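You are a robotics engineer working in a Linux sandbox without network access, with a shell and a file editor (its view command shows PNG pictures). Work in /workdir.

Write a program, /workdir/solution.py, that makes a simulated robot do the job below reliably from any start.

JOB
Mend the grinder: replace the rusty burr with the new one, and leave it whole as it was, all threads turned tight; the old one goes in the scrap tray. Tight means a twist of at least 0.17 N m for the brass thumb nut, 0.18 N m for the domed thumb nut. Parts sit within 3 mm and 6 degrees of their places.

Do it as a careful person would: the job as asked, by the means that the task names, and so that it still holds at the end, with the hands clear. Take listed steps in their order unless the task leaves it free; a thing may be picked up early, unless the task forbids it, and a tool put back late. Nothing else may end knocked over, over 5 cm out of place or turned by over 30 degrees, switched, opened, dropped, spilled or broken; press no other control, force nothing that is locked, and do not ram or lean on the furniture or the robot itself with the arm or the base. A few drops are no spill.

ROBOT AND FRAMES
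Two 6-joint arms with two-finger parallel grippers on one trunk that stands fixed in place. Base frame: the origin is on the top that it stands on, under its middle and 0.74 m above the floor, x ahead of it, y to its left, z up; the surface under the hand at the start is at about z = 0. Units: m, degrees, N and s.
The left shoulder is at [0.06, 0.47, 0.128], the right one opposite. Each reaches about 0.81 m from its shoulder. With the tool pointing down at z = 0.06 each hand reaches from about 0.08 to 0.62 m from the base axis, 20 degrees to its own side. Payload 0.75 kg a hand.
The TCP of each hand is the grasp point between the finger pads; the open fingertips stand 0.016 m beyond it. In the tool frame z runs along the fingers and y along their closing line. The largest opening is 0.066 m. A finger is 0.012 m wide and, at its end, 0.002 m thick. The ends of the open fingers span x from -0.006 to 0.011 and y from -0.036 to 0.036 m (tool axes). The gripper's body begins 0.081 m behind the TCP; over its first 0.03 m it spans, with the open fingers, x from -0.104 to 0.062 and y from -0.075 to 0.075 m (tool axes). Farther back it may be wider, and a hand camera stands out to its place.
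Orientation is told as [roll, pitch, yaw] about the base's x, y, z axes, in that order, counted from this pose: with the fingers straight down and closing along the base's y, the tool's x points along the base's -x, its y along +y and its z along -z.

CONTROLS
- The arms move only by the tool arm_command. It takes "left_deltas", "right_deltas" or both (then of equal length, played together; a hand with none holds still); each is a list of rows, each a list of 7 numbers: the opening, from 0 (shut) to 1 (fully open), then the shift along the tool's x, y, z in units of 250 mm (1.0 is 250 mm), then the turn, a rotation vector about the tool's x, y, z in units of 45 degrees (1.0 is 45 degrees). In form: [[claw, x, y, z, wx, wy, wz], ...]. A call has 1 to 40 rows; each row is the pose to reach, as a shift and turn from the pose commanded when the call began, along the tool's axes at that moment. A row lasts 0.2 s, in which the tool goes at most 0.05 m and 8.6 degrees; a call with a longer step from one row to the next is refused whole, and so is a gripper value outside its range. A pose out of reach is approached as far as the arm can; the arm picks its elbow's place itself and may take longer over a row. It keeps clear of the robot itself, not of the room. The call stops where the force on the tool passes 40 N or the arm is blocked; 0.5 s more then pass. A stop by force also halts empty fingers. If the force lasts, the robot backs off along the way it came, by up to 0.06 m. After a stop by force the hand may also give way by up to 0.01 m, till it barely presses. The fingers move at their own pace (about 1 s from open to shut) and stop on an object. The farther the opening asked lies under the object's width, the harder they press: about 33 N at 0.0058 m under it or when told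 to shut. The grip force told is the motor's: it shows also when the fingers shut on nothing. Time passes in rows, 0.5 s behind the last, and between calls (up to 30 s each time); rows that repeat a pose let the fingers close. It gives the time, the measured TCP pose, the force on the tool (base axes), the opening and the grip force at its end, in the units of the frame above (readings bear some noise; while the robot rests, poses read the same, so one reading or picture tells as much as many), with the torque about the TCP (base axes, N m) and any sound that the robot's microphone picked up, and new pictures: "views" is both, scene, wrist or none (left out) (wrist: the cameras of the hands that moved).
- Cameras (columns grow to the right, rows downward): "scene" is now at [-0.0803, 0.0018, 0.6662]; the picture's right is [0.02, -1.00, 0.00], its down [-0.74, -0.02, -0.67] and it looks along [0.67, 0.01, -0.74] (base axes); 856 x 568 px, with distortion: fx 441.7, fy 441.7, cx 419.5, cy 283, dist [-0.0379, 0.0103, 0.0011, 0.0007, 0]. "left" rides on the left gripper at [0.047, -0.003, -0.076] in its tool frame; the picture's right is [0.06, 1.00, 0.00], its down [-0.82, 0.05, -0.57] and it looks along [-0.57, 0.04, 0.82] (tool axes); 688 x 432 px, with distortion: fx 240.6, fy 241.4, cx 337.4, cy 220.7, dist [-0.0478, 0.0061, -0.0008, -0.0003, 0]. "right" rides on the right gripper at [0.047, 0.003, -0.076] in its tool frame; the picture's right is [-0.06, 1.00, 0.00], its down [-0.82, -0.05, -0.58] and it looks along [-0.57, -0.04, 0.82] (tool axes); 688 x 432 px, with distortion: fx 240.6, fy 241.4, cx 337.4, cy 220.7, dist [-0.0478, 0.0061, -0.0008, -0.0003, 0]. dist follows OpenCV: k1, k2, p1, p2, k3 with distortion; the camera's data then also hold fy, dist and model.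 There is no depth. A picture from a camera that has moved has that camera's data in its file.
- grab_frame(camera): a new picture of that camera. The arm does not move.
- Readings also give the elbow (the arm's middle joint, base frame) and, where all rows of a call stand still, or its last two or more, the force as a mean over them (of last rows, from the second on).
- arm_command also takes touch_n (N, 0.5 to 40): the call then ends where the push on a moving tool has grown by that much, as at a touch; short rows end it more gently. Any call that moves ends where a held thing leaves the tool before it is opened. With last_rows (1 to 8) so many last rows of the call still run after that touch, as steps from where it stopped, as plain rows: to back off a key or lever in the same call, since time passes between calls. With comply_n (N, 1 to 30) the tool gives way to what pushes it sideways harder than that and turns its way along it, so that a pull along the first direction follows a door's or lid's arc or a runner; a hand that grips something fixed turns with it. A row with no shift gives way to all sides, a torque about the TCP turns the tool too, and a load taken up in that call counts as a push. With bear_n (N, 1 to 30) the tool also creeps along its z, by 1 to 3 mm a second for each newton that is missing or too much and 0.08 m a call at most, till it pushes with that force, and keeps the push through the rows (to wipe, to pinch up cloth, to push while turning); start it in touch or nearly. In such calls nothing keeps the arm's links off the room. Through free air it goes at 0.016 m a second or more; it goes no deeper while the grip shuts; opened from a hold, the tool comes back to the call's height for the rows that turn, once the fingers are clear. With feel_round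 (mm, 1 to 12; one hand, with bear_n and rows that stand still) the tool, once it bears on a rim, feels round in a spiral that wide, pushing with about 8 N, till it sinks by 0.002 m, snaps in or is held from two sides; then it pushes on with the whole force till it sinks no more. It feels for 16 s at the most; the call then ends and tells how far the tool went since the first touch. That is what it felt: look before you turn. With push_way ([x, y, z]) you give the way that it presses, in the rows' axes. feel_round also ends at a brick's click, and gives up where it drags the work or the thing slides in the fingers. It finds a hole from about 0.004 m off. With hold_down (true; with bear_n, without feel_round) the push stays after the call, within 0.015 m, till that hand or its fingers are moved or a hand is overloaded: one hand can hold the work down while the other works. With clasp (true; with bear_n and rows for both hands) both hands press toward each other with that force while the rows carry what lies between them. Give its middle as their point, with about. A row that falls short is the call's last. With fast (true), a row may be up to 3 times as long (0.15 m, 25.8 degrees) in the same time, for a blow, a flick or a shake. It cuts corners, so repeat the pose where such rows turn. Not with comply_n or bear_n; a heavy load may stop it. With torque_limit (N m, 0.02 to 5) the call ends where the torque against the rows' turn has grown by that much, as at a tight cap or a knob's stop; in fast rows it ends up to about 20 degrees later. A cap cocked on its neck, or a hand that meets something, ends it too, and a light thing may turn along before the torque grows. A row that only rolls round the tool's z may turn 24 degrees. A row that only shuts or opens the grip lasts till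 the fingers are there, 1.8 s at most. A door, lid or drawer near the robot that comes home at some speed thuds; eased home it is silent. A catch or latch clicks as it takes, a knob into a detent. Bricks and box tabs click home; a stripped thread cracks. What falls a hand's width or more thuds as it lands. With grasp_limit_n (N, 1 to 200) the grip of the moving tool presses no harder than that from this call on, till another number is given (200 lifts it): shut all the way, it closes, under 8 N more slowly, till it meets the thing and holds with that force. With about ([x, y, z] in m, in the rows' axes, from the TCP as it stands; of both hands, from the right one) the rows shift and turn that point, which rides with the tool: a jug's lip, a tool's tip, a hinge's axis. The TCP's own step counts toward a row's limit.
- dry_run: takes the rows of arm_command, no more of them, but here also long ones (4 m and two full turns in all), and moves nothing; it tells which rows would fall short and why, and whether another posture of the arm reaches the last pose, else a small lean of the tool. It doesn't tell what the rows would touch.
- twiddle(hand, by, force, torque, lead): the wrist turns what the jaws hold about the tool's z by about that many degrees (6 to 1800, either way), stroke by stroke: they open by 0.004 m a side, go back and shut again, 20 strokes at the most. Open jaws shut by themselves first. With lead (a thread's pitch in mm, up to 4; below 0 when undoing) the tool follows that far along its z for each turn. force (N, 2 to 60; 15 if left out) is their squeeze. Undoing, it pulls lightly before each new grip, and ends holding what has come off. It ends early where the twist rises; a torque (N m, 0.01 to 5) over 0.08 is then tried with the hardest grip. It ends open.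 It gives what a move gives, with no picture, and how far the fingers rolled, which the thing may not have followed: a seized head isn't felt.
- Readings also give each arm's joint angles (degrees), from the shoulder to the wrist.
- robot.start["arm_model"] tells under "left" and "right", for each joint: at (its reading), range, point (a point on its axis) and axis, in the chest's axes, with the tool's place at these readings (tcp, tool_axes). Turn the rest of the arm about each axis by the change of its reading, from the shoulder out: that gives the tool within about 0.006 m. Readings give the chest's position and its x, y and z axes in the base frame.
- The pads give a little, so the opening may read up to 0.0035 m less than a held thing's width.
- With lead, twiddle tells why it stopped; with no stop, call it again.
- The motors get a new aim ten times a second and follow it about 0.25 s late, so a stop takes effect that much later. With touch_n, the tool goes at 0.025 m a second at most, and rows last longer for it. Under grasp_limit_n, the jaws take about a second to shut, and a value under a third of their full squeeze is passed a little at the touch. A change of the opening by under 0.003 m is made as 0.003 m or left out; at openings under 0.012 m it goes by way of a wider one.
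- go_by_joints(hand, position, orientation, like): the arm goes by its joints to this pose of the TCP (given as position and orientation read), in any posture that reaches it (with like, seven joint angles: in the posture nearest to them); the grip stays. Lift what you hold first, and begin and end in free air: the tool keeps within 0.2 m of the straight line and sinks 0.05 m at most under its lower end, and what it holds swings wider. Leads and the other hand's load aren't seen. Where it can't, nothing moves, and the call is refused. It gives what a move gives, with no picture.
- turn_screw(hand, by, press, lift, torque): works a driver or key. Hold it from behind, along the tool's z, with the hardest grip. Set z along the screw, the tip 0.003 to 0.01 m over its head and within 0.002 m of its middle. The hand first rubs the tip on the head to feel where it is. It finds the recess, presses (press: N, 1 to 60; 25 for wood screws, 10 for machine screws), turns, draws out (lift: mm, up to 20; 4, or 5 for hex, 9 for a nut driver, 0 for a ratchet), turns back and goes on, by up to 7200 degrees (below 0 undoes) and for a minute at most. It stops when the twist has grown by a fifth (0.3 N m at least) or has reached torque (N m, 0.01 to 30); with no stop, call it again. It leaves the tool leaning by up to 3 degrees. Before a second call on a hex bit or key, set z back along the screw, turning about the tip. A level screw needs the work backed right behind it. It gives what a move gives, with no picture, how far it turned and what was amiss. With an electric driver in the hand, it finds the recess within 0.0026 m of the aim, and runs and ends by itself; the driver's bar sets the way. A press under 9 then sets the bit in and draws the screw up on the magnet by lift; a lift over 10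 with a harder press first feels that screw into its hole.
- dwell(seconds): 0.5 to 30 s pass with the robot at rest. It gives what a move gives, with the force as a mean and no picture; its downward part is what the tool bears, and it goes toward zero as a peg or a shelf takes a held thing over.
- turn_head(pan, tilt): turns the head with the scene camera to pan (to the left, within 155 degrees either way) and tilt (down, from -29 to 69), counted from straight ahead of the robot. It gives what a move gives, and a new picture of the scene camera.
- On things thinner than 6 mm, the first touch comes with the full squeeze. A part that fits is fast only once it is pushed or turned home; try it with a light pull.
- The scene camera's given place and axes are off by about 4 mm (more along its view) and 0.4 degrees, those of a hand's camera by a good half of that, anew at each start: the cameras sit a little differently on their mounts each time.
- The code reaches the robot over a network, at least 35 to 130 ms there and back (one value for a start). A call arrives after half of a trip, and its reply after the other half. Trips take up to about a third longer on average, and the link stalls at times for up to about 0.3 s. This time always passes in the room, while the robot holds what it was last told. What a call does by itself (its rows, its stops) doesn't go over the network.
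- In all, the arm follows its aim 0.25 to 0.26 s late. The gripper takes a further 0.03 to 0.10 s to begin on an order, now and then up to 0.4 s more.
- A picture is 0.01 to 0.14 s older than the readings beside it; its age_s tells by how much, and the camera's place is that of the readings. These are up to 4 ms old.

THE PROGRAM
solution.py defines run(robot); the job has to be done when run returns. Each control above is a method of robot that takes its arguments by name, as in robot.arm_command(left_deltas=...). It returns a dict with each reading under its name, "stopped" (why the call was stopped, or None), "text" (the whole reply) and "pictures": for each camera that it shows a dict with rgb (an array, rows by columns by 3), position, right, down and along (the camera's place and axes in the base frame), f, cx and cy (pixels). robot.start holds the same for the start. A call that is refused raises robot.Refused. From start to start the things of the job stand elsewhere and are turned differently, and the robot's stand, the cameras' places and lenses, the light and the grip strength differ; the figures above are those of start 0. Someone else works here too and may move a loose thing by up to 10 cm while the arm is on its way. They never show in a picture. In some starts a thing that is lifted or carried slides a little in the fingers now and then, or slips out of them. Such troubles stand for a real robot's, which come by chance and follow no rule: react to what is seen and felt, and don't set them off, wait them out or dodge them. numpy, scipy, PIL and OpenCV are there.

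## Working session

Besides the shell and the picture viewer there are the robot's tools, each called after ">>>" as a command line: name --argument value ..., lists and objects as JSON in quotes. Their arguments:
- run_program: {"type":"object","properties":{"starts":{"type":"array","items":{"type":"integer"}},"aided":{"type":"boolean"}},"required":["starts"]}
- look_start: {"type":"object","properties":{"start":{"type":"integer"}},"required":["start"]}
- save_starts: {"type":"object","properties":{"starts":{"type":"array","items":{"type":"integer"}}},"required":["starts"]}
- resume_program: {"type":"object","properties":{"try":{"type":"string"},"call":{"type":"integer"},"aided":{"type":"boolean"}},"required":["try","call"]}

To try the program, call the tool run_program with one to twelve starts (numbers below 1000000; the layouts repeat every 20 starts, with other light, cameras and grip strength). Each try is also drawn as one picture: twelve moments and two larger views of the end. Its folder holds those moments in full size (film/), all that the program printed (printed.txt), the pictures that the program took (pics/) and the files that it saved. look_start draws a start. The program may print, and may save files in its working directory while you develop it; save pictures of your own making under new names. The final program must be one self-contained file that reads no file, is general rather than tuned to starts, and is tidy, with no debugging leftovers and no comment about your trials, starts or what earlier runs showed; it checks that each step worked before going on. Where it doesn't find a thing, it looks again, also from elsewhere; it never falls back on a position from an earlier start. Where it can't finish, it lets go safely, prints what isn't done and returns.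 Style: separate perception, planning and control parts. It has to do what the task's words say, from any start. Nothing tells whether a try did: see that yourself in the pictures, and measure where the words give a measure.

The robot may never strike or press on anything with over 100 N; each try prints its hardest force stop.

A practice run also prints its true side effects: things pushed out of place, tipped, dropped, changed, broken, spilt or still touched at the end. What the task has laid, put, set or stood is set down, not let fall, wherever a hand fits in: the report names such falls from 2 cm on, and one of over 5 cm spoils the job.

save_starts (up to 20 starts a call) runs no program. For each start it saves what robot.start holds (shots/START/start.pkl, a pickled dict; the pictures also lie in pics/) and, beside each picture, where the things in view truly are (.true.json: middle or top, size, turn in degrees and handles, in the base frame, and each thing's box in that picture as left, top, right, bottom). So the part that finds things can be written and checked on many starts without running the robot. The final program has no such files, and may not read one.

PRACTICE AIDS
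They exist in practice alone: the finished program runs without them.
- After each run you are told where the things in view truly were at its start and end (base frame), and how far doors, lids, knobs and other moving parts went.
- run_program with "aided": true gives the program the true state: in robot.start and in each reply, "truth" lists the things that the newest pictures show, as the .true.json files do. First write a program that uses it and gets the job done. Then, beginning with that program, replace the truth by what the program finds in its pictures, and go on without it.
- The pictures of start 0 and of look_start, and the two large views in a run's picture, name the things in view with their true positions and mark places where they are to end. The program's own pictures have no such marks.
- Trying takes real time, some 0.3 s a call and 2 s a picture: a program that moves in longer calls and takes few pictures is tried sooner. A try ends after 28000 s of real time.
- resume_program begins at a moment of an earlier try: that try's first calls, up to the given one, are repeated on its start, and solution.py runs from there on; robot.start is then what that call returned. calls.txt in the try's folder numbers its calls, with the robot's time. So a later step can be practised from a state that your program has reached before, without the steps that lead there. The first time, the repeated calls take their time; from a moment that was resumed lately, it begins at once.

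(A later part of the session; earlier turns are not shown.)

```bash
cd /workdir/dev; cat p3a_chain.py p3b_plan.py p4_arm.py
```

```text
# ======================================================================================
# Planning
# ======================================================================================

class Chain:
    """The kinematics of one arm."""

    def __init__(self, reading, side):
        model = reading["arm_model"][side]
        chest = pose(reading["chest position"], nearest_axes(np.array(reading["chest axes"]).T))
        self.used = [i for i, axis in enumerate(model["axis"]) if np.linalg.norm(axis) > 0.5]
        self.zero = np.array(model["at"])[self.used]
        self.limits = np.array(model["range"])[self.used]
        self.points = carry(chest, np.array(model["point"])[self.used])
        self.axes = np.array(model["axis"])[self.used] @ chest[:3, :3].T
        self.axes /= np.linalg.norm(self.axes, axis=1)[:, None]
        self.shoulder = self.points[0, :2]
        self.tool = chest @ pose(model["tcp"], nearest_axes(np.array(model["tool_axes"]).T))

    def links(self, joints):
        """The tool's pose, a point on each joint's axis, and the axes."""
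        motion, points, axes = np.eye(4), [], []
        for point, axis, angle in zip(self.points, self.axes, joints - self.zero):
            points.append(carry(motion, point))
            axes.append(motion[:3, :3] @ axis)
            axes_now = turn(axis * angle)
            motion = motion @ pose(point - axes_now @ point, axes_now)
        return motion @ self.tool, np.array(points), np.array(axes)

    def tool_at(self, joints):
        return self.links(joints)[0]

    def forward(self, joints):
        """The tool's pose, and its step for one degree of each joint."""
        tool, points, axes = self.links(joints)
        return tool, np.vstack([np.radians(np.cross(axes, tool[:3, 3] - points)).T, axes.T])

    def blend(self, start, end, shares):
        """Joint angles along a way on which the tool's height and its distance from the shoulder change evenly."""
        def polar(tool):
            return np.array([np.linalg.norm(tool[:2, 3] - self.shoulder), tool[2, 3]])

        first, last = polar(self.tool_at(start)), polar(self.tool_at(end))
        for share in shares:
            joints = start + share * (end - start)
            tool, jacobian = self.forward(joints)
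            outward, upward = first + share * (last - first) - polar(tool)
            miss = np.r_[outward * (tool[:2, 3] - self.shoulder) / polar(tool)[0], upward, 0, 0, 0]
            yield joints + self.step(jacobian, miss)

    @staticmethod
    def step(jacobian, miss):
        """The change of the joints that makes up a small miss of the tool."""
        scale = np.array([200.0] * 3 + [1.0] * 3)
        jacobian = jacobian * scale[:, None]
        return np.linalg.solve(jacobian.T @ jacobian + 1e-4 * np.eye(6), jacobian.T @ (miss * scale))

    def solve(self, target, joints):
        """Joint angles near the given ones that reach the target, or None."""
        joints = np.array(joints, float)
        for _ in range(20):
            tool, jacobian = self.forward(joints)
            miss = difference(target, tool)
            if np.abs(miss[:3]).max() < 2.5e-5 and np.abs(miss[3:]).max() < 0.005:
                return joints
            step = self.step(jacobian, miss)
            joints += step * min(1.0, 30 / np.abs(step).max())
            joints[2] = max(joints[2], self.limits[2, 0] + 4)
        return None


PAD = np.array([0.0, 0.0, 0.010])
FINGERTIPS = np.array([[0.008, 0.0, 0.016], [-0.002, 0.0, 0.016]])
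HOVER = 0.045


@lru_cache(maxsize=None)
def hand_shape(opening):
    """The fingers and, with some margin, the gripper's body and the wrist, in the tool frame."""
    return Shape([*[Lump(hull) for hull in Fingers(opening).hulls],
                  block(0.03, opening / 2 + 0.035, (-0.081, -0.056)), block((0.03, 0.066), 0.025, (-0.09, -0.062)),
                  block((-0.107, 0.065), 0.079, (-0.14, -0.077)), lathe([(0.05, -0.25), (0.05, -0.14)], sides=8)])


def grasp_for(kind, yaw, lean=0.0):
    """The tool's pose in the frame of a part that it grips."""
    axes = tool_axes(yaw, lean)
    drop = -((FINGERTIPS - PAD) @ axes[2]).min()
    return pose((kind.tip + drop) * UP - axes @ PAD, axes)


@dataclass
class Turning:
    """How a hand turns a nut: between two yaws, sweep apart, of which first is the anticlockwise one."""
    first: float
    sweep: float
    strain: float

    def used(self, yaw):
        """How far a hand at this yaw has got along the clockwise stroke."""
        return wrap(self.first - self.sweep / 2 - yaw) + self.sweep / 2


class Planner:
    """Chooses arms, grips, places and ways. Goals are "seat", "tray", "aside" and "between" (the arms)."""

    def __init__(self, world, arms):
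        self.world, self.arms = world, arms

    def joints_for(self, arm, tool):
        """True joint angles for a pose of the tool, or None where it is out of easy reach."""
        way = tool[:2, 3] - arm.chain.shoulder
        if not 0.16 < np.linalg.norm(way) < 0.72:
            return None
        bearing, senses = np.degrees(np.arctan2(way[1], way[0])), np.sign(arm.chain.axes[:, 2])
        roll = wrap(yaw_of(tool[:3, :3] @ TOOL_DOWN) - bearing)
        joints = arm.chain.solve(tool, [senses[0] * bearing, 20, 70, 0, 85, senses[5] * roll])
        if joints is None:
            return None
        joints[5] = wrap(joints[5])
        read, limits = joints - arm.offsets, arm.chain.limits
        within = (read > limits[:, 0] + [8, 8, 14, 8, 8, 6]).all() and (read < limits[:, 1] - 6).all()
        return joints if within and abs(joints[3]) < 75 and joints[4] > 20 else None

    def gap(self, arm, joints, opening, cloud, load=None):
        """The least room round the hand, the forearm and a load (shape, pose in the tool frame)."""
        tool, points, _ = arm.chain.links(joints)
        gaps = []
        for shape, frame in [(hand_shape(round(opening, 3)), tool)] + ([(load[0], tool @ load[1])] if load else []):
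            corners = carry(frame, shape.corners)
            gaps += [shape.clearance(carry(inverse(frame), cloud)).min(),
                     (corners[:, 2] - self.world.level(corners, -0.004)).min()]
        elbow, forearm = points[2], points[4] - points[2]
        high = cloud[cloud[:, 2] > min(elbow[2], points[4, 2]) - 0.08] - elbow
        along = np.clip(high @ forearm / (forearm @ forearm), 0, 1)
        return min(*gaps, np.linalg.norm(high - along[:, None] * forearm, axis=1).min(initial=1) - 0.045)

    def strain(self, arm, tool, lift, opening, cloud):
        """How awkward it is to stand at a pose and rise from it; infinite where that cannot be done."""
        low = self.joints_for(arm, tool)
        high = None if low is None else self.joints_for(arm, shifted(tool, lift * UP))
        room = -1 if high is None else self.gap(arm, low, opening, cloud)
        if room < 0.0005 or self.gap(arm, (low + high) / 2, opening, cloud) < 0.0005:
            return np.inf
        beside = carry(inverse(tool), cloud[cloud[:, 2] > tool[2, 3] - 0.012])
        crowding = max(0.0, 0.015 - hand_shape(round(opening + 0.02, 3)).clearance(beside).min())
        return 0.05 * abs(low[5]) + 0.1 * abs(low[3]) + max(0.0, 40 - high[2]) + 1000 * crowding

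    def turning(self, arm, thing):
        """The widest stroke with which an arm can turn a nut on its thread, or None."""
        kind, seat, cloud = thing.kind, self.world.seat(thing), self.world.cloud(thing)
        tool = upright(*seat[:3, 3]) @ grasp_for(kind, 0)
        low = self.joints_for(arm, tool)
        high = self.joints_for(arm, shifted(tool, kind.clear * UP))
        if low is None or high is None:
            return None
        rolls, sense = np.arange(-160, 161, 5), np.sign(arm.chain.axes[5, 2])
        free = [self.gap(arm, np.r_[low[:5], sense * roll], kind.opening, cloud) > 0.002 for roll in rolls]
        for count in range(37, 8, -1):
            middles = [(rolls[i] + rolls[i + count - 1]) / 2 for i in range(len(rolls) - count + 1)
                       if all(free[i:i + count])]
            if middles:
                sweep = 5.0 * (count - 1)
                return Turning(min(middles, key=abs) + sweep / 2 - sense * low[5], sweep, max(0.0, 40 - high[2]))
        return None

    def parking(self, arm, thing, between=False, reserve=True):
        """Free poses on the board for a part, the handiest first."""
        world, kind = self.world, thing.kind
        taken = [carry(frame, shape.cloud) for shape, frame in world.solids(thing) + world.fixtures]
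        if reserve and world.hopper.seated and thing is not world.hopper:
            for other in self.arms:
                taken += [carry(frame, HOPPER.cloud) for _, frame in self.parking(other, world.hopper, reserve=False)[:1]]
        if world.new_burr.frame is not None and thing is not world.new_burr:
            taken.append(carry(world.new_burr.frame, circle(0.032, 0, 24)[:, :3]))
        taken = cKDTree(np.vstack(taken)[:, :2])
        footprint = kind.shape.cloud[::len(kind.shape.cloud) // 100 + 1]
        spots = world.floor_spots(0.02)
        reach = [np.linalg.norm(spots[:, :2] - other.chain.shoulder, axis=1) for other in (self.arms if between else [arm])]
        handy = (np.max(reach, 0) < 0.56) & (np.min(reach, 0) > 0.2) & (spots[:, 0] > 0.1) & (np.abs(spots[:, 1]) < 0.56)
        spots, reach = spots[handy], np.max(reach, 0)[handy]
        options = []
        for heading in headings(360, 90) if kind is CRANK_KIND else [np.eye(4)]:
            axes = world.body[:3, :3] @ heading[:3, :3]
            points = spots[:, None] + footprint @ axes.T
            room = taken.query(points[..., :2])[0].min(1, initial=1)
            on_board = world.on_board(points, 0.004 if kind is HOPPER_KIND else 0.02).all(1)
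            cost = np.linalg.norm(spots[:, :2] - world.seat(thing)[:2, 3], axis=1) + 8 * np.clip(0.04 - room, 0, 1)
            cost += 0.03 * abs(wrap(yaw_of(heading))) / 90 + 2 * np.clip(reach - 0.44, 0, 1) + 0.2 * ~on_board
            fits = (on_board | ~world.on_board(points, -0.025).any(1)) & (room > 0.012)
            options += [(100 * price, pose(spot, axes)) for price, spot in zip(cost[fits], spots[fits])]
        return sorted(options, key=lambda option: option[0])

    def plan_put(self, arm, thing, held, goal):
        """The pose to give a part that lies in the tool as held, with its strain; None where there is none."""
        kind, world, cloud = thing.kind, self.world, self.world.cloud(thing)
        if goal == "seat" and kind.thread:
            turning = self.turning(arm, thing)
            if turning is None or tilt_of(TOOL_DOWN @ held[:3, :3]) > 6:
                return None
            return turning.strain, pose(world.seat(thing)[:3, 3], tool_axes(turning.first) @ held[:3, :3])
        if goal == "seat":
            places, lift = [(0, world.seat(thing))], kind.clear
        elif goal == "tray":
            places, lift = [(0, upright(*world.tray[:2, 3], world.tray[2, 3] + TRAY_FLOOR))], HOVER
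        else:
            places, lift = self.parking(arm, thing, goal == "between")[:200], HOVER
        best = None
        for price, place in places:
            if best is not None and best[0] < price + 2:
                break
            for frame in [place] if kind.yaws else [place @ heading for heading in headings(360, 15)]:
                strain = price + self.strain(arm, frame @ inverse(held), lift, kind.opening, cloud)
                if strain < (np.inf if best is None else best[0]):
                    best = strain, frame
        return best

    def plan_knob(self, busy_arm):
        """The arm and the pose of its tool in which shutting the fingers centres the crank's knob, or None."""
        place = self.world.seat(self.world.crank) @ pose((*KNOB[:2], 0))
        cloud = self.world.cloud()
        options = [(abs(lean) + (0 if arm is busy_arm else 15)
                    + self.strain(arm, tool, KNOB_KIND.clear, FULL_OPENING, cloud), arm, tool)
                   for arm in self.arms for lean in (0, 10, 20, 30, -10, -20)
                   for tool in (place @ grasp_for(KNOB_KIND, yaw, lean) for yaw in (90, -90))]
        strain, arm, tool = min(options, key=lambda option: option[0])
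        return (arm, tool) if np.isfinite(strain) else None

    def grips(self, arm, thing, lean):
        """The grasps with which an arm can take a part, with their strains, the easiest first."""
        kind, cloud = thing.kind, self.world.cloud(thing)
        if thing.seated and kind.thread:
            turning = None if lean else self.turning(arm, thing)
            return [] if turning is None else [(turning.strain, grasp_for(kind, turning.first - yaw_of(thing.frame)))]
        level = upright(*thing.frame[:3, 3], yaw_of(thing.frame))
        grasps = [grasp_for(kind, yaw, lean) for yaw in kind.yaws or range(0, 360, 15)]
        lift = kind.clear if thing.seated else HOVER
        options = [(self.strain(arm, level @ grasp, lift, kind.opening, cloud), grasp) for grasp in grasps]
        options = sorted((option for option in options if np.isfinite(option[0])), key=lambda option: option[0])
        return options if kind.yaws else options[:1]

    def plan_take(self, thing, goal, busy_arm):
        """The arm and grasp that bring a part to its goal in one go, or None."""
        best, least = None, np.inf
        for lean in (0, 10, -10, 20, -20, 30, -30):
            for arm in self.arms:
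                price = abs(lean) + (0 if arm is busy_arm else 4)
                for strain, grasp in self.grips(arm, thing, lean) if price < least else []:
                    put = self.plan_put(arm, thing, inverse(grasp), goal) if price + strain < least else None
                    if put is not None and price + strain + put[0] < least:
                        best, least = (arm, grasp), price + strain + put[0]
        return best

    def lookouts(self, arm, point, distance, margin):
        """Poses of the tool from which its camera has a point in clear view, the easiest first."""
        cloud, solids, options = self.world.cloud(), self.world.solids(), []
        for lean, stretch in ((0, 1), (15, 1), (30, 1), (20, 1.2), (35, 1.2), (50, 1.3)):
            for yaw in range(0, 360, 30):
                axes = tool_axes(yaw, lean)
                eye = point - stretch * distance * axes @ turn([0, -18, 0]) @ UP
                tool = pose(eye - axes @ arm.mount[:3, 3], axes)
                joints = self.joints_for(arm, tool)
                if joints is not None and self.gap(arm, joints, FULL_OPENING, cloud) > margin:
                    hidden = hidden_by(solids, eye, point[None] + [0, 0, 0.01])[0]
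                    strain = 0.1 * abs(joints[5]) + 0.5 * max(0, 40 - joints[2])
                    options.append((lean + 100 * (stretch - 1) + strain + 60 * hidden, tool))
        return [tool for _, tool in sorted(options, key=lambda option: option[0])]

    def route(self, arm, tool, opening, load=None, margin=0.014):
        """Joint angles to pass on the shortest clear way to a pose of the tool."""
        start, end, cloud = arm.joints + arm.offsets, self.joints_for(arm, tool), self.world.cloud()
        if end is None:
            raise Trouble(f"the {arm.side} arm cannot reach {tool[:3, 3].round(3)}")
        ends = [(arm.chain.tool_at(joints)[:3, 3], self.gap(arm, joints, opening, cloud, load)) for joints in (start, end)]

        def raised(joints, z):
            """The pose of these joints at another height, drawn in toward the shoulder as far as it must be."""
            frame = arm.chain.tool_at(joints)
            inward = np.r_[arm.chain.shoulder - frame[:2, 3], 0]
            for share in (0, 0.04, 0.08, 0.15, 0.25):
                found = arm.chain.solve(shifted(frame, share * inward + (z - frame[2, 3]) * UP), joints)
                if found is not None and found[2] - arm.offsets[2] > arm.chain.limits[2, 0] + 12 and found[4] < 120:
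                    return found
            return joints

        def is_clear(a, b, growth):
            count = int(np.abs((b - a) * [1, 1, 1, 0.4, 0.4, 0.25]).max() / 1.2) + 2
            coarse_first = sorted(range(1, count), key=lambda index: -(index & -index))
            for joints in arm.chain.blend(a, b, np.array(coarse_first) / (count - 1)):
                position = arm.chain.tool_at(joints)[:3, 3]
                need = min(margin, *(room - 0.002 + growth * np.linalg.norm(position - point) for point, room in ends))
                if self.gap(arm, joints, opening, cloud, load) < need:
                    return False
            return True

        heights = [point[2] for point, _ in ends]
        ways = [[]]
        for z in np.r_[max(heights), np.arange(min(heights) + 0.015, 0.36, 0.025)]:
            ways += [[raised(start + share * (end - start), z)] for share in (0, 0.3, 0.5, 0.7, 1)]
            ways += [[raised(start + share * (end - start), z) for share in shares] for shares in ((0, 1), (0.2, 0.8))]

        def length(way):
            points = [arm.chain.tool_at(joints)[:3, 3] for joints in (start, *way, end)]
            return np.linalg.norm(np.diff(points, axis=0), axis=1).sum() + 0.02 * len(way)

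        ways.sort(key=length)
        for growth in (0.2, 0.05, 0.0):
            for way in ways:
                if all(is_clear(a, b, growth) for a, b in zip([start, *way], [*way, end])):
                    return [*way, end]
        raise Trouble(f"the {arm.side} arm has no clear way to {tool[:3, 3].round(3)}")


# ======================================================================================
# Control: the arms
# ======================================================================================

class Arm:
    """One arm. Its true pose is the read one, put right by joint offsets that are learnt from pictures.

    Friction holds each joint till its command leads it by some slack; the commands make up for that.
    """

    NEGLIGIBLE = np.array([0.03, 0.04, 0.04, 0.10, 0.10, 0.15])

    def __init__(self, rig, side):
        self.rig, self.side = rig, side
        self.chain = Chain(rig.reading, side)
        self.offsets, self.doubt, self.lead = np.zeros(6), np.eye(6) * 2.0 ** 2, np.zeros(6)
        self.update()
        self.fixed_at = self.joints
        self.opening = min(self.width, FULL_OPENING)
        self.mount = inverse(self.pose) @ View(rig.reading["pictures"][side]).frame

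    def read(self, name):
        return self.rig.reading[self.side + "_" + name]

    def update(self):
        """Takes the joint angles from the tool's read pose, which is given more finely than they are."""
        axes = Rotation.from_euler("xyz", self.read("orientation"), degrees=True).as_matrix() @ TOOL_DOWN
        coarse = np.array(self.read("joint angles"))[self.chain.used]
        fine = self.chain.solve(pose(self.read("position"), axes), coarse)
        self.joints = coarse if fine is None else fine

    @property
    def width(self):
        return self.read("grip_width")

    @property
    def pose(self):
        return self.chain.tool_at(self.joints + self.offsets)

    @property
    def yaw(self):
        return yaw_of(self.pose[:3, :3] @ TOOL_DOWN)

    def slack(self):
        """How far each joint's command must lead it; the shoulder's friction grows with the reach."""
        reach = np.linalg.norm(self.pose[:2, 3] - self.chain.shoulder)
        return np.array([0.11, 0.1 + 0.95 * reach, 0.32, 0.04, 0.12, 0.05])

    def uncertainty(self):
        """Covariance of the joint offsets, grown by the way travelled since they were last seen."""
        travel = np.linalg.norm((self.joints - self.fixed_at) * [1, 1, 1, 1, 1, 0.3])
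        return self.doubt + np.eye(6) * min(0.08 + 0.01 * travel, 0.5) ** 2

    def pose_doubt(self):
        jacobian = self.chain.forward(self.joints + self.offsets)[1]
        return jacobian @ self.uncertainty() @ jacobian.T + spread(0.0005, 0.1)

    def correct(self, seen, covariance):
        """Takes up a pose of the tool that a picture gave."""
        jacobian = self.chain.forward(self.joints + self.offsets)[1]
        doubt = self.uncertainty()
        gain = doubt @ jacobian.T @ np.linalg.inv(jacobian @ doubt @ jacobian.T + spread(0.00005, 0.02))
        for _ in range(3):
            self.offsets = self.offsets + gain @ difference(seen, self.pose)
        self.doubt = doubt - gain @ jacobian @ doubt + gain @ covariance @ gain.T
        self.fixed_at = self.joints

    def send(self, steps, openings=None, **options):
        """Plays poses, given from the commanded one, as the rows of one call; gives why it stopped, if it did."""
        openings = [self.opening] * len(steps) if openings is None else openings
        rows = [[float(value) for value in (opening / FULL_OPENING, *(step[:3, 3] / 0.25), *(turn_of(step) / 45))]
                for opening, step in zip(openings, steps)]
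        self.opening = openings[-1]
        reply = self.rig.call("arm_command", **{self.side + "_deltas": rows}, **options)
        return reply["stopped"] or ("fell short of its aim" if "out of reach" in reply["text"] else None)

    def follow(self, path, touching=False):
        """Moves through true joint angles, a row each. In touch, what the joints fall short counts as a push."""
        before, slack = self.joints, self.slack()
        origin = inverse(self.chain.tool_at(before + self.lead))
        reached, way, steps = before, np.zeros(6), []
        for wanted in np.array(path) - self.offsets:
            moves = np.abs(wanted - reached) > self.NEGLIGIBLE
            way, reached = np.where(moves, np.sign(wanted - reached), way), np.where(moves, wanted, reached)
            command = wanted + way * slack
            steps.append(origin @ self.chain.tool_at(command))
        stopped = self.send(steps)
        self.lead = command - self.joints
        if stopped:
            self.lead = np.zeros(6)
        elif not touching:
            went = way * (self.joints - before) > 0.1
            self.lead = np.where(went, way * slack, np.clip(self.lead, -slack, slack))
        return stopped

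    def go(self, target, pace=0.012, touching=False):
        """Moves the tool along a straight line."""
        path = [self.joints + self.offsets]
        for frame in between(self.pose, target, pace):
            path.append(self.chain.solve(frame, path[-1]))
            if path[-1] is None:
                raise Trouble(f"the {self.side} arm cannot reach {target[:3, 3].round(3)}")
        return self.follow(path[1:], touching)

    def swing(self, end, pace=0.025):
        """Moves evenly in all joints to the given true angles, starting and stopping gently."""
        start = self.joints + self.offsets
        frames = [self.chain.tool_at(joints) for joints in self.chain.blend(start, end, np.linspace(0, 1, 9))]
        steps = np.array([difference(b, a) for a, b in zip(frames, frames[1:])])
        need = 8 * max(np.linalg.norm(steps[:, :3], axis=1).max() / pace, np.linalg.norm(steps[:, 3:], axis=1).max() / 5.5)
        if need > 36:
            return self.swing(next(self.chain.blend(start, end, [0.5])), pace) or self.swing(end, pace)
        shares = np.cumsum([0.5, *np.ones(int(need)), 0.5])
        return self.follow(list(self.chain.blend(start, end, shares / shares[-1])))

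    def settle(self, target, side=0.0008, height=0.002, angle=1.0, tries=4):
        """Closes in on a pose in free air."""
        for _ in range(tries):
            miss = difference(target, self.pose)
            if np.hypot(*miss[:2]) < side and abs(miss[2]) < height and np.linalg.norm(miss[3:]) < angle:
                return
            self.go(target)

    def relax(self):
        """Takes the push off whatever the tool bears on."""
        self.follow([self.joints + self.offsets])

    def set_opening(self, width):
        if width != self.opening:
            self.send([np.eye(4)], [width])

    def roll(self, keys, pace=23.5, **options):
        """Plays (opening, clockwise roll) keys in which the tool only turns about its own axis."""
        steps, openings, previous = [], [], 0.0
        for opening, angle in keys:
            count = max(1, int(np.ceil(abs(angle - previous) / pace)))
            steps += [upright(0, 0, 0, previous + (angle - previous) * i / count) for i in range(1, count + 1)]
            openings += [opening] * count
            previous = angle
        return self.send(steps, openings, **options)

    def picture(self):
        """A picture of the hand's camera, posed by the arm, with what the fingers cover marked."""
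        view = View(self.rig.grab(self.side))
        view.frame = self.mount
        covered = np.zeros(view.covered.shape, np.uint8)
        for hull in Fingers(self.width).hulls:
            cv2.fillConvexPoly(covered, cv2.convexHull(view.project(hull).astype(np.int32)), 1)
        view.covered = cv2.dilate(covered, np.ones((7, 7), np.uint8)) > 0
        view.frame = self.pose @ self.mount
        return view


class Rig:
    """The robot with its newest readings."""

    def __init__(self, robot):
        self.robot, self.reading = robot, dict(robot.start)
        self.arms = [Arm(self, side) for side in ("left", "right")]

    def call(self, name, **arguments):
        try:
            reply = getattr(self.robot, name)(**arguments)
        except self.robot.Refused as refusal:
            raise Trouble(f"the robot refused a move: {refusal}") from refusal
        self.reading.update(reply)
        for arm in self.arms:
            arm.update()
        return reply

    def grab(self, camera):
        return self.robot.grab_frame(camera=camera)["pictures"][camera]

    def look(self, pan, tilt):
        return View(self.call("turn_head", pan=pan, tilt=tilt)["pictures"]["scene"])
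```

```bash
cd /workdir/dev; sed -n 1,290p p5_job.py
```

```text
# ======================================================================================
# Control: skills
# ======================================================================================

class Lost(Trouble):
    """A part is not where it should be: in the hand, or at its last known place."""


class Worker:
    """Finds, takes, carries, fits and turns parts, and checks each step."""

    TIGHT = 0.29        # twist, beyond that of free turning, to which nuts are tightened

    def __init__(self, robot):
        self.rig = Rig(robot)
        self.arms = self.rig.arms
        self.world = World([arm.chain.shoulder for arm in self.arms])
        self.planner = Planner(self.world, self.arms)
        self.busy = None        # the arm that is away from its rest
        self.load = None        # the thing in its hand, and
        self.held = None        # that thing's pose in the tool frame
        self.last_seen = {}

    # ---- moving about ----

    @staticmethod
    def rest_pose(arm):
        return pose((*(arm.chain.shoulder + [0.2, 0]), 0.29), tool_axes(0))

    def travel(self, arm, tool, margin=0.014):
        """Takes a hand to a pose by a clear way, after sending the other one to its rest."""
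        if self.busy is not arm:
            self.rest()
        self.busy = arm
        load = (self.load.kind.shape, self.held) if self.load else None
        for joints in self.planner.route(arm, tool, max(arm.opening, arm.width), load, margin):
            self.check(arm, arm.swing(joints, 0.025 if load else 0.032))

    def rest(self):
        if self.busy is not None:
            self.travel(self.busy, self.rest_pose(self.busy))
            self.busy = None

    def move(self, arm, tool, pace=0.012, touching=False):
        self.check(arm, arm.go(tool, pace, touching))

    def check(self, arm, stopped=None):
        """Raises if the load has left the hand or the move was cut short."""
        if self.load and (abs(arm.width - self.load.kind.girth) > 0.006 or "left the tool" in (stopped or "")):
            thing, self.load = self.load, None
            self.last_seen[thing] = (arm.pose @ self.held)[:3, 3]
            raise Lost(f"the {thing.name} slipped out of the hand")
        if stopped:
            raise Trouble(f"the {arm.side} arm {stopped}")

    # ---- looking ----

    def survey(self):
        """Clears the view, finds the grinder and its board, and aligns both arms to the grinder."""
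        for arm in self.arms:
            arm.swing(self.planner.joints_for(arm, self.rest_pose(arm)))
        for view in self.bench_views():
            body = find_grinder(view, self.world)
            if body is not None:
                self.world.move_body(body)
                self.world.board = find_board(view, self.world)
                if self.world.board is not None:
                    break
        else:
            raise Trouble("the grinder was not found on its board")
        self.world.tray = next((frame for merit, frame in tray_guesses(view, self.world) if merit > 0.7), None)
        self.world.new_burr.frame = next(
            (frame for merit, frame in part_guesses(view, self.world, self.world.new_burr) if merit > 0.75), None)
        for arm in reversed(self.arms):
            self.align(arm)

    def bench_views(self):
        for pan, tilt in ((0, 56), (-22, 58), (22, 58), (0, 68)):
            yield self.rig.look(pan, tilt)

    def align(self, arm):
        """Learns where an arm's camera sits and what its joints are off by."""
        arm.set_opening(FULL_OPENING)
        target = carry(self.world.body, [0, 0, 0.11])
        self.busy = self.busy or arm
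        for tool in self.planner.lookouts(arm, target, 0.23, 0.045)[:5]:
            self.travel(arm, tool, 0.045)
            view = arm.picture()
            view.covered[:] = False
            mount = camera_mount(view, arm.mount, arm.width)
            if mount is not None:
                arm.mount = mount
                if self.fix(arm, arm.picture(), 50, 0.5):
                    return
        raise Trouble(f"the {arm.side} hand's camera does not find the grinder")

    def fix(self, arm, view, tries=1, least=0.4):
        """Puts an arm's pose right by the grinder in its picture; tells whether that worked."""
        world = self.world
        unsure = [thing for thing in world.things if thing.seated and thing is not world.hopper]
        marks = world.grinder(*unsure)
        others = [(thing.kind.shape, thing.frame) for thing in unsure]
        if self.load:
            others.append((self.load.kind.shape, arm.pose @ self.held))
        for count in sorted({tries, max(tries, 12)}):
            match = see_tool(view, arm.pose, arm.pose_doubt(), marks, others, count)
            if match.share > least and match.count > 25:
                arm.correct(match.frame, match.covariance)
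                view.frame = arm.pose @ arm.mount
                return True
        return False

    def sight(self, arm, thing, wide=False):
        """Takes a picture of a resting part and puts its place right; tells whether it was there."""
        view, kind = arm.picture(), thing.kind
        fixed = thing.seated and self.fix(arm, view, 8 if wide else 1)
        shift = [0.0008, 0.0008, 0.002] if thing.seated else [0.005, 0.005, 0.003] if wide else 0.002
        angle = [2, 1, 5] if kind is CRANK_KIND else [0.7, 0.7, 3 if kind.yaws else 0.01]
        tries = 14 if wide else 1
        match = see_part(view, kind.shape, thing.frame, shift, angle, self.world.solids(thing), tries)
        if match.share < 0.33 or match.count < 12:
            return thing.seated and fixed and not kind.thread
        thing.frame = match.frame
        return True

    def sight_load(self, arm, view=None):
        """Puts right where the load lies in the hand: it may have slid down, or swung about the closing line."""
        view, kind = view or arm.picture(), self.load.kind
        expected, pads = arm.pose @ self.held, arm.pose @ pose(PAD)
        guesses = [(1 - 15 * slide, shifted(expected, -slide * UP)) for slide in (0, 0.003, 0.006, 0.009, 0.012)]
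        guesses += [(0.9, pads @ pose(axes=turn([0, swing, 0])) @ inverse(pads) @ expected) for swing in (-12, -6, 6, 12)]
        matches = [(trust, see_load(view, kind.shape, guess, pads, bool(kind.yaws), self.world.grinder()))
                   for trust, guess in guesses]
        best = max(matches, key=lambda pair: pair[0] * pair[1].share)[1]
        if best.share > 0.3:
            self.held = inverse(arm.pose) @ best.frame

    def find(self, thing):
        """Looks for a loose part: from the head, then with the hands' cameras."""
        world = self.world
        near = self.last_seen.get(thing, world.body[:3, 3])
        for view in self.search_views(near):
            for merit, frame in part_guesses(view, world, thing)[:2]:
                if merit > 0.75 and self.confirm(thing, frame):
                    return
        raise Trouble(f"the {thing.name} was not found")

    def search_views(self, near):
        world = self.world
        self.rest()
        yield self.rig.look(0, 56)
        points = [near, *carry(world.body, [[0.14, 0, 0], [0, 0.2, 0], [0, -0.2, 0], [-0.17, 0, 0]])]
        for point in points:
            if self.look_at(np.r_[point[:2], BOARD_TOP], 0.24):
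                yield self.busy.picture()

    def look_at(self, point, distance):
        for arm in sorted(self.arms, key=lambda arm: np.linalg.norm(point[:2] - arm.chain.shoulder)):
            for tool in self.planner.lookouts(arm, point, distance, 0.02)[:1]:
                self.travel(arm, tool)
                return True
        return False

    def confirm(self, thing, frame):
        """Goes to see whether a part lies where it seemed to."""
        if self.look_at(frame[:3, 3], 0.17):
            thing.frame = frame
            if self.sight(self.busy, thing, wide=True):
                return True
        thing.frame = None
        return False

    # ---- taking ----

    def grip_pose(self, thing, grasp):
        return upright(*thing.frame[:3, 3], yaw_of(thing.frame)) @ grasp

    def approach(self, arm, thing, grasp):
        """Brings the open fingers round a part, steering by the hand's camera."""
        kind = thing.kind
        if self.busy is not arm:
            self.rest()
        arm.set_opening(kind.opening)
        hover = min(kind.clear, 0.06) if thing.seated else HOVER
        self.travel(arm, shifted(self.grip_pose(thing, grasp), hover * UP))
        for height in (0.022, 0.0):
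            if not self.sight(arm, thing, wide=height > 0) and not self.sight(arm, thing, wide=True):
                self.last_seen[thing], thing.frame, thing.seated = thing.frame[:3, 3], None, False
                raise Lost(f"the {thing.name} is not at its place")
            tool = self.grip_pose(thing, grasp)
            arm.settle(shifted(tool, (arm.pose[2, 3] - tool[2, 3]) * UP), side=0.0025, angle=2)
            self.move(arm, shifted(tool, (height + 0.002) * UP), 0.008)
        self.sight(arm, thing)
        arm.settle(self.grip_pose(thing, grasp), side=0.001, height=0.0013)

    def take(self, arm, thing, grasp):
        """Grips a part, undoing it if it is a nut on its thread, and lifts it clear."""
        kind, seated = thing.kind, thing.seated
        self.approach(arm, thing, grasp)
        if seated and kind.thread:
            self.unscrew(arm, thing)
        else:
            arm.set_opening(0.0)
            self.held = inverse(arm.pose) @ thing.frame
        base = thing.seat[2, 3] + self.world.body[2, 3] if seated else thing.frame[2, 3]
        self.load, thing.frame, thing.seated = thing, None, False
        if seated and thing is self.world.dome:
            self.world.crank.frame = self.world.seat(self.world.crank) @ CRANK_SAG
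        self.check(arm)
        self.lift(arm, base + (kind.clear if seated else 0.022))
        self.sight_load(arm)
        self.lift(arm, base + (kind.clear if seated else 0.02))

    def lift(self, arm, z):
        """Raises the load straight up till its underside is at z."""
        line = arm.pose
        for _ in range(8):
            rise = z - (arm.pose @ self.held)[2, 3]
            if rise < 0.003:
                return
            self.move(arm, pose((*line[:2, 3], arm.pose[2, 3] + min(rise, 0.03)), line[:3, :3]), 0.008)
            if arm.read("wrist_force")[2] < -14 - self.load.kind.weight:
                arm.relax()
                self.wiggle(arm)
        raise Trouble(f"the {self.load.name} does not come free")

    # ---- putting ----

    def lower(self, arm, frame, gate=None):
        """Lowers the load onto a pose till it bears on something; gives how high above the pose it then is."""
        def height():
            return (arm.pose @ self.held)[2, 3] - frame[2, 3]

        aim, idle = height(), 0
        while aim > -0.022 and idle < 4:
            before = height()
            wary = before < 0.016 or gate is not None and -0.024 < before - gate < 0.012
            step = 0.0025 if wary else 0.006
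            touching = before < (gate or 0.004) + step
            aim = (aim if touching else before) - step
            self.move(arm, shifted(frame, aim * UP) @ inverse(self.held), touching=touching)
            progress = (before - height()) / step
            idle = idle + 1 if progress < 0.25 else 0
            if arm.read("wrist_force")[2] + self.load.kind.weight > (7 if progress < 0.5 else 14):
                break
        return height()

    def wiggle(self, arm):
        """Rocks the load a little to all sides, so that it finds its way."""
        centre = arm.pose
        for radius in (0.001, 0.002):
            for angle in np.radians(np.arange(0, 360, 90) + 45000 * radius):
                step = np.r_[radius * np.cos(angle), radius * np.sin(angle), -0.003, 0, 0, 2 * np.cos(angle)]
                self.move(arm, nudged(centre, step), touching=True)
                if arm.pose[2, 3] < centre[2, 3] - 0.0018:
                    return True
        return False

    def release(self, arm, rise):
        """Lets go of the load where it stands and draws the hand up."""
        thing = self.load
        arm.relax()
        thing.frame, self.load = arm.pose @ self.held, None
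        arm.set_opening(thing.kind.opening)
        self.move(arm, shifted(arm.pose, rise * UP))

    def set_down(self, arm, goal):
        thing = self.load
        frame = self.plan_put(arm, goal)
        self.travel(arm, shifted(frame, (0.04 if goal == "tray" else 0.024) * UP) @ inverse(self.held))
        self.sight_load(arm)
        self.lower(arm, frame)
        self.release(arm, 0.035)
        thing.frame = upright(*thing.frame[:3, 3], yaw_of(thing.frame))
        if not self.sight(arm, thing, wide=True):
            self.last_seen[thing], thing.frame = thing.frame[:3, 3], None
            raise Lost(f"the {thing.name} is not where it was set down")

    def plan_put(self, arm, goal):
        put = self.planner.plan_put(arm, self.load, self.held, goal)
        if put is None:
            raise Trouble(f"there is no way to put the {self.load.name} down")
        return put[1]

    def line_up(self, arm, frame, height, wide=False):
        """Holds the load over a pose on the grinder, by pictures that show both."""
        for attempt in range(3):
            view = arm.picture()
            fixed = self.fix(arm, view, 8 if wide and attempt == 0 else 1)
            self.sight_load(arm, view)
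```

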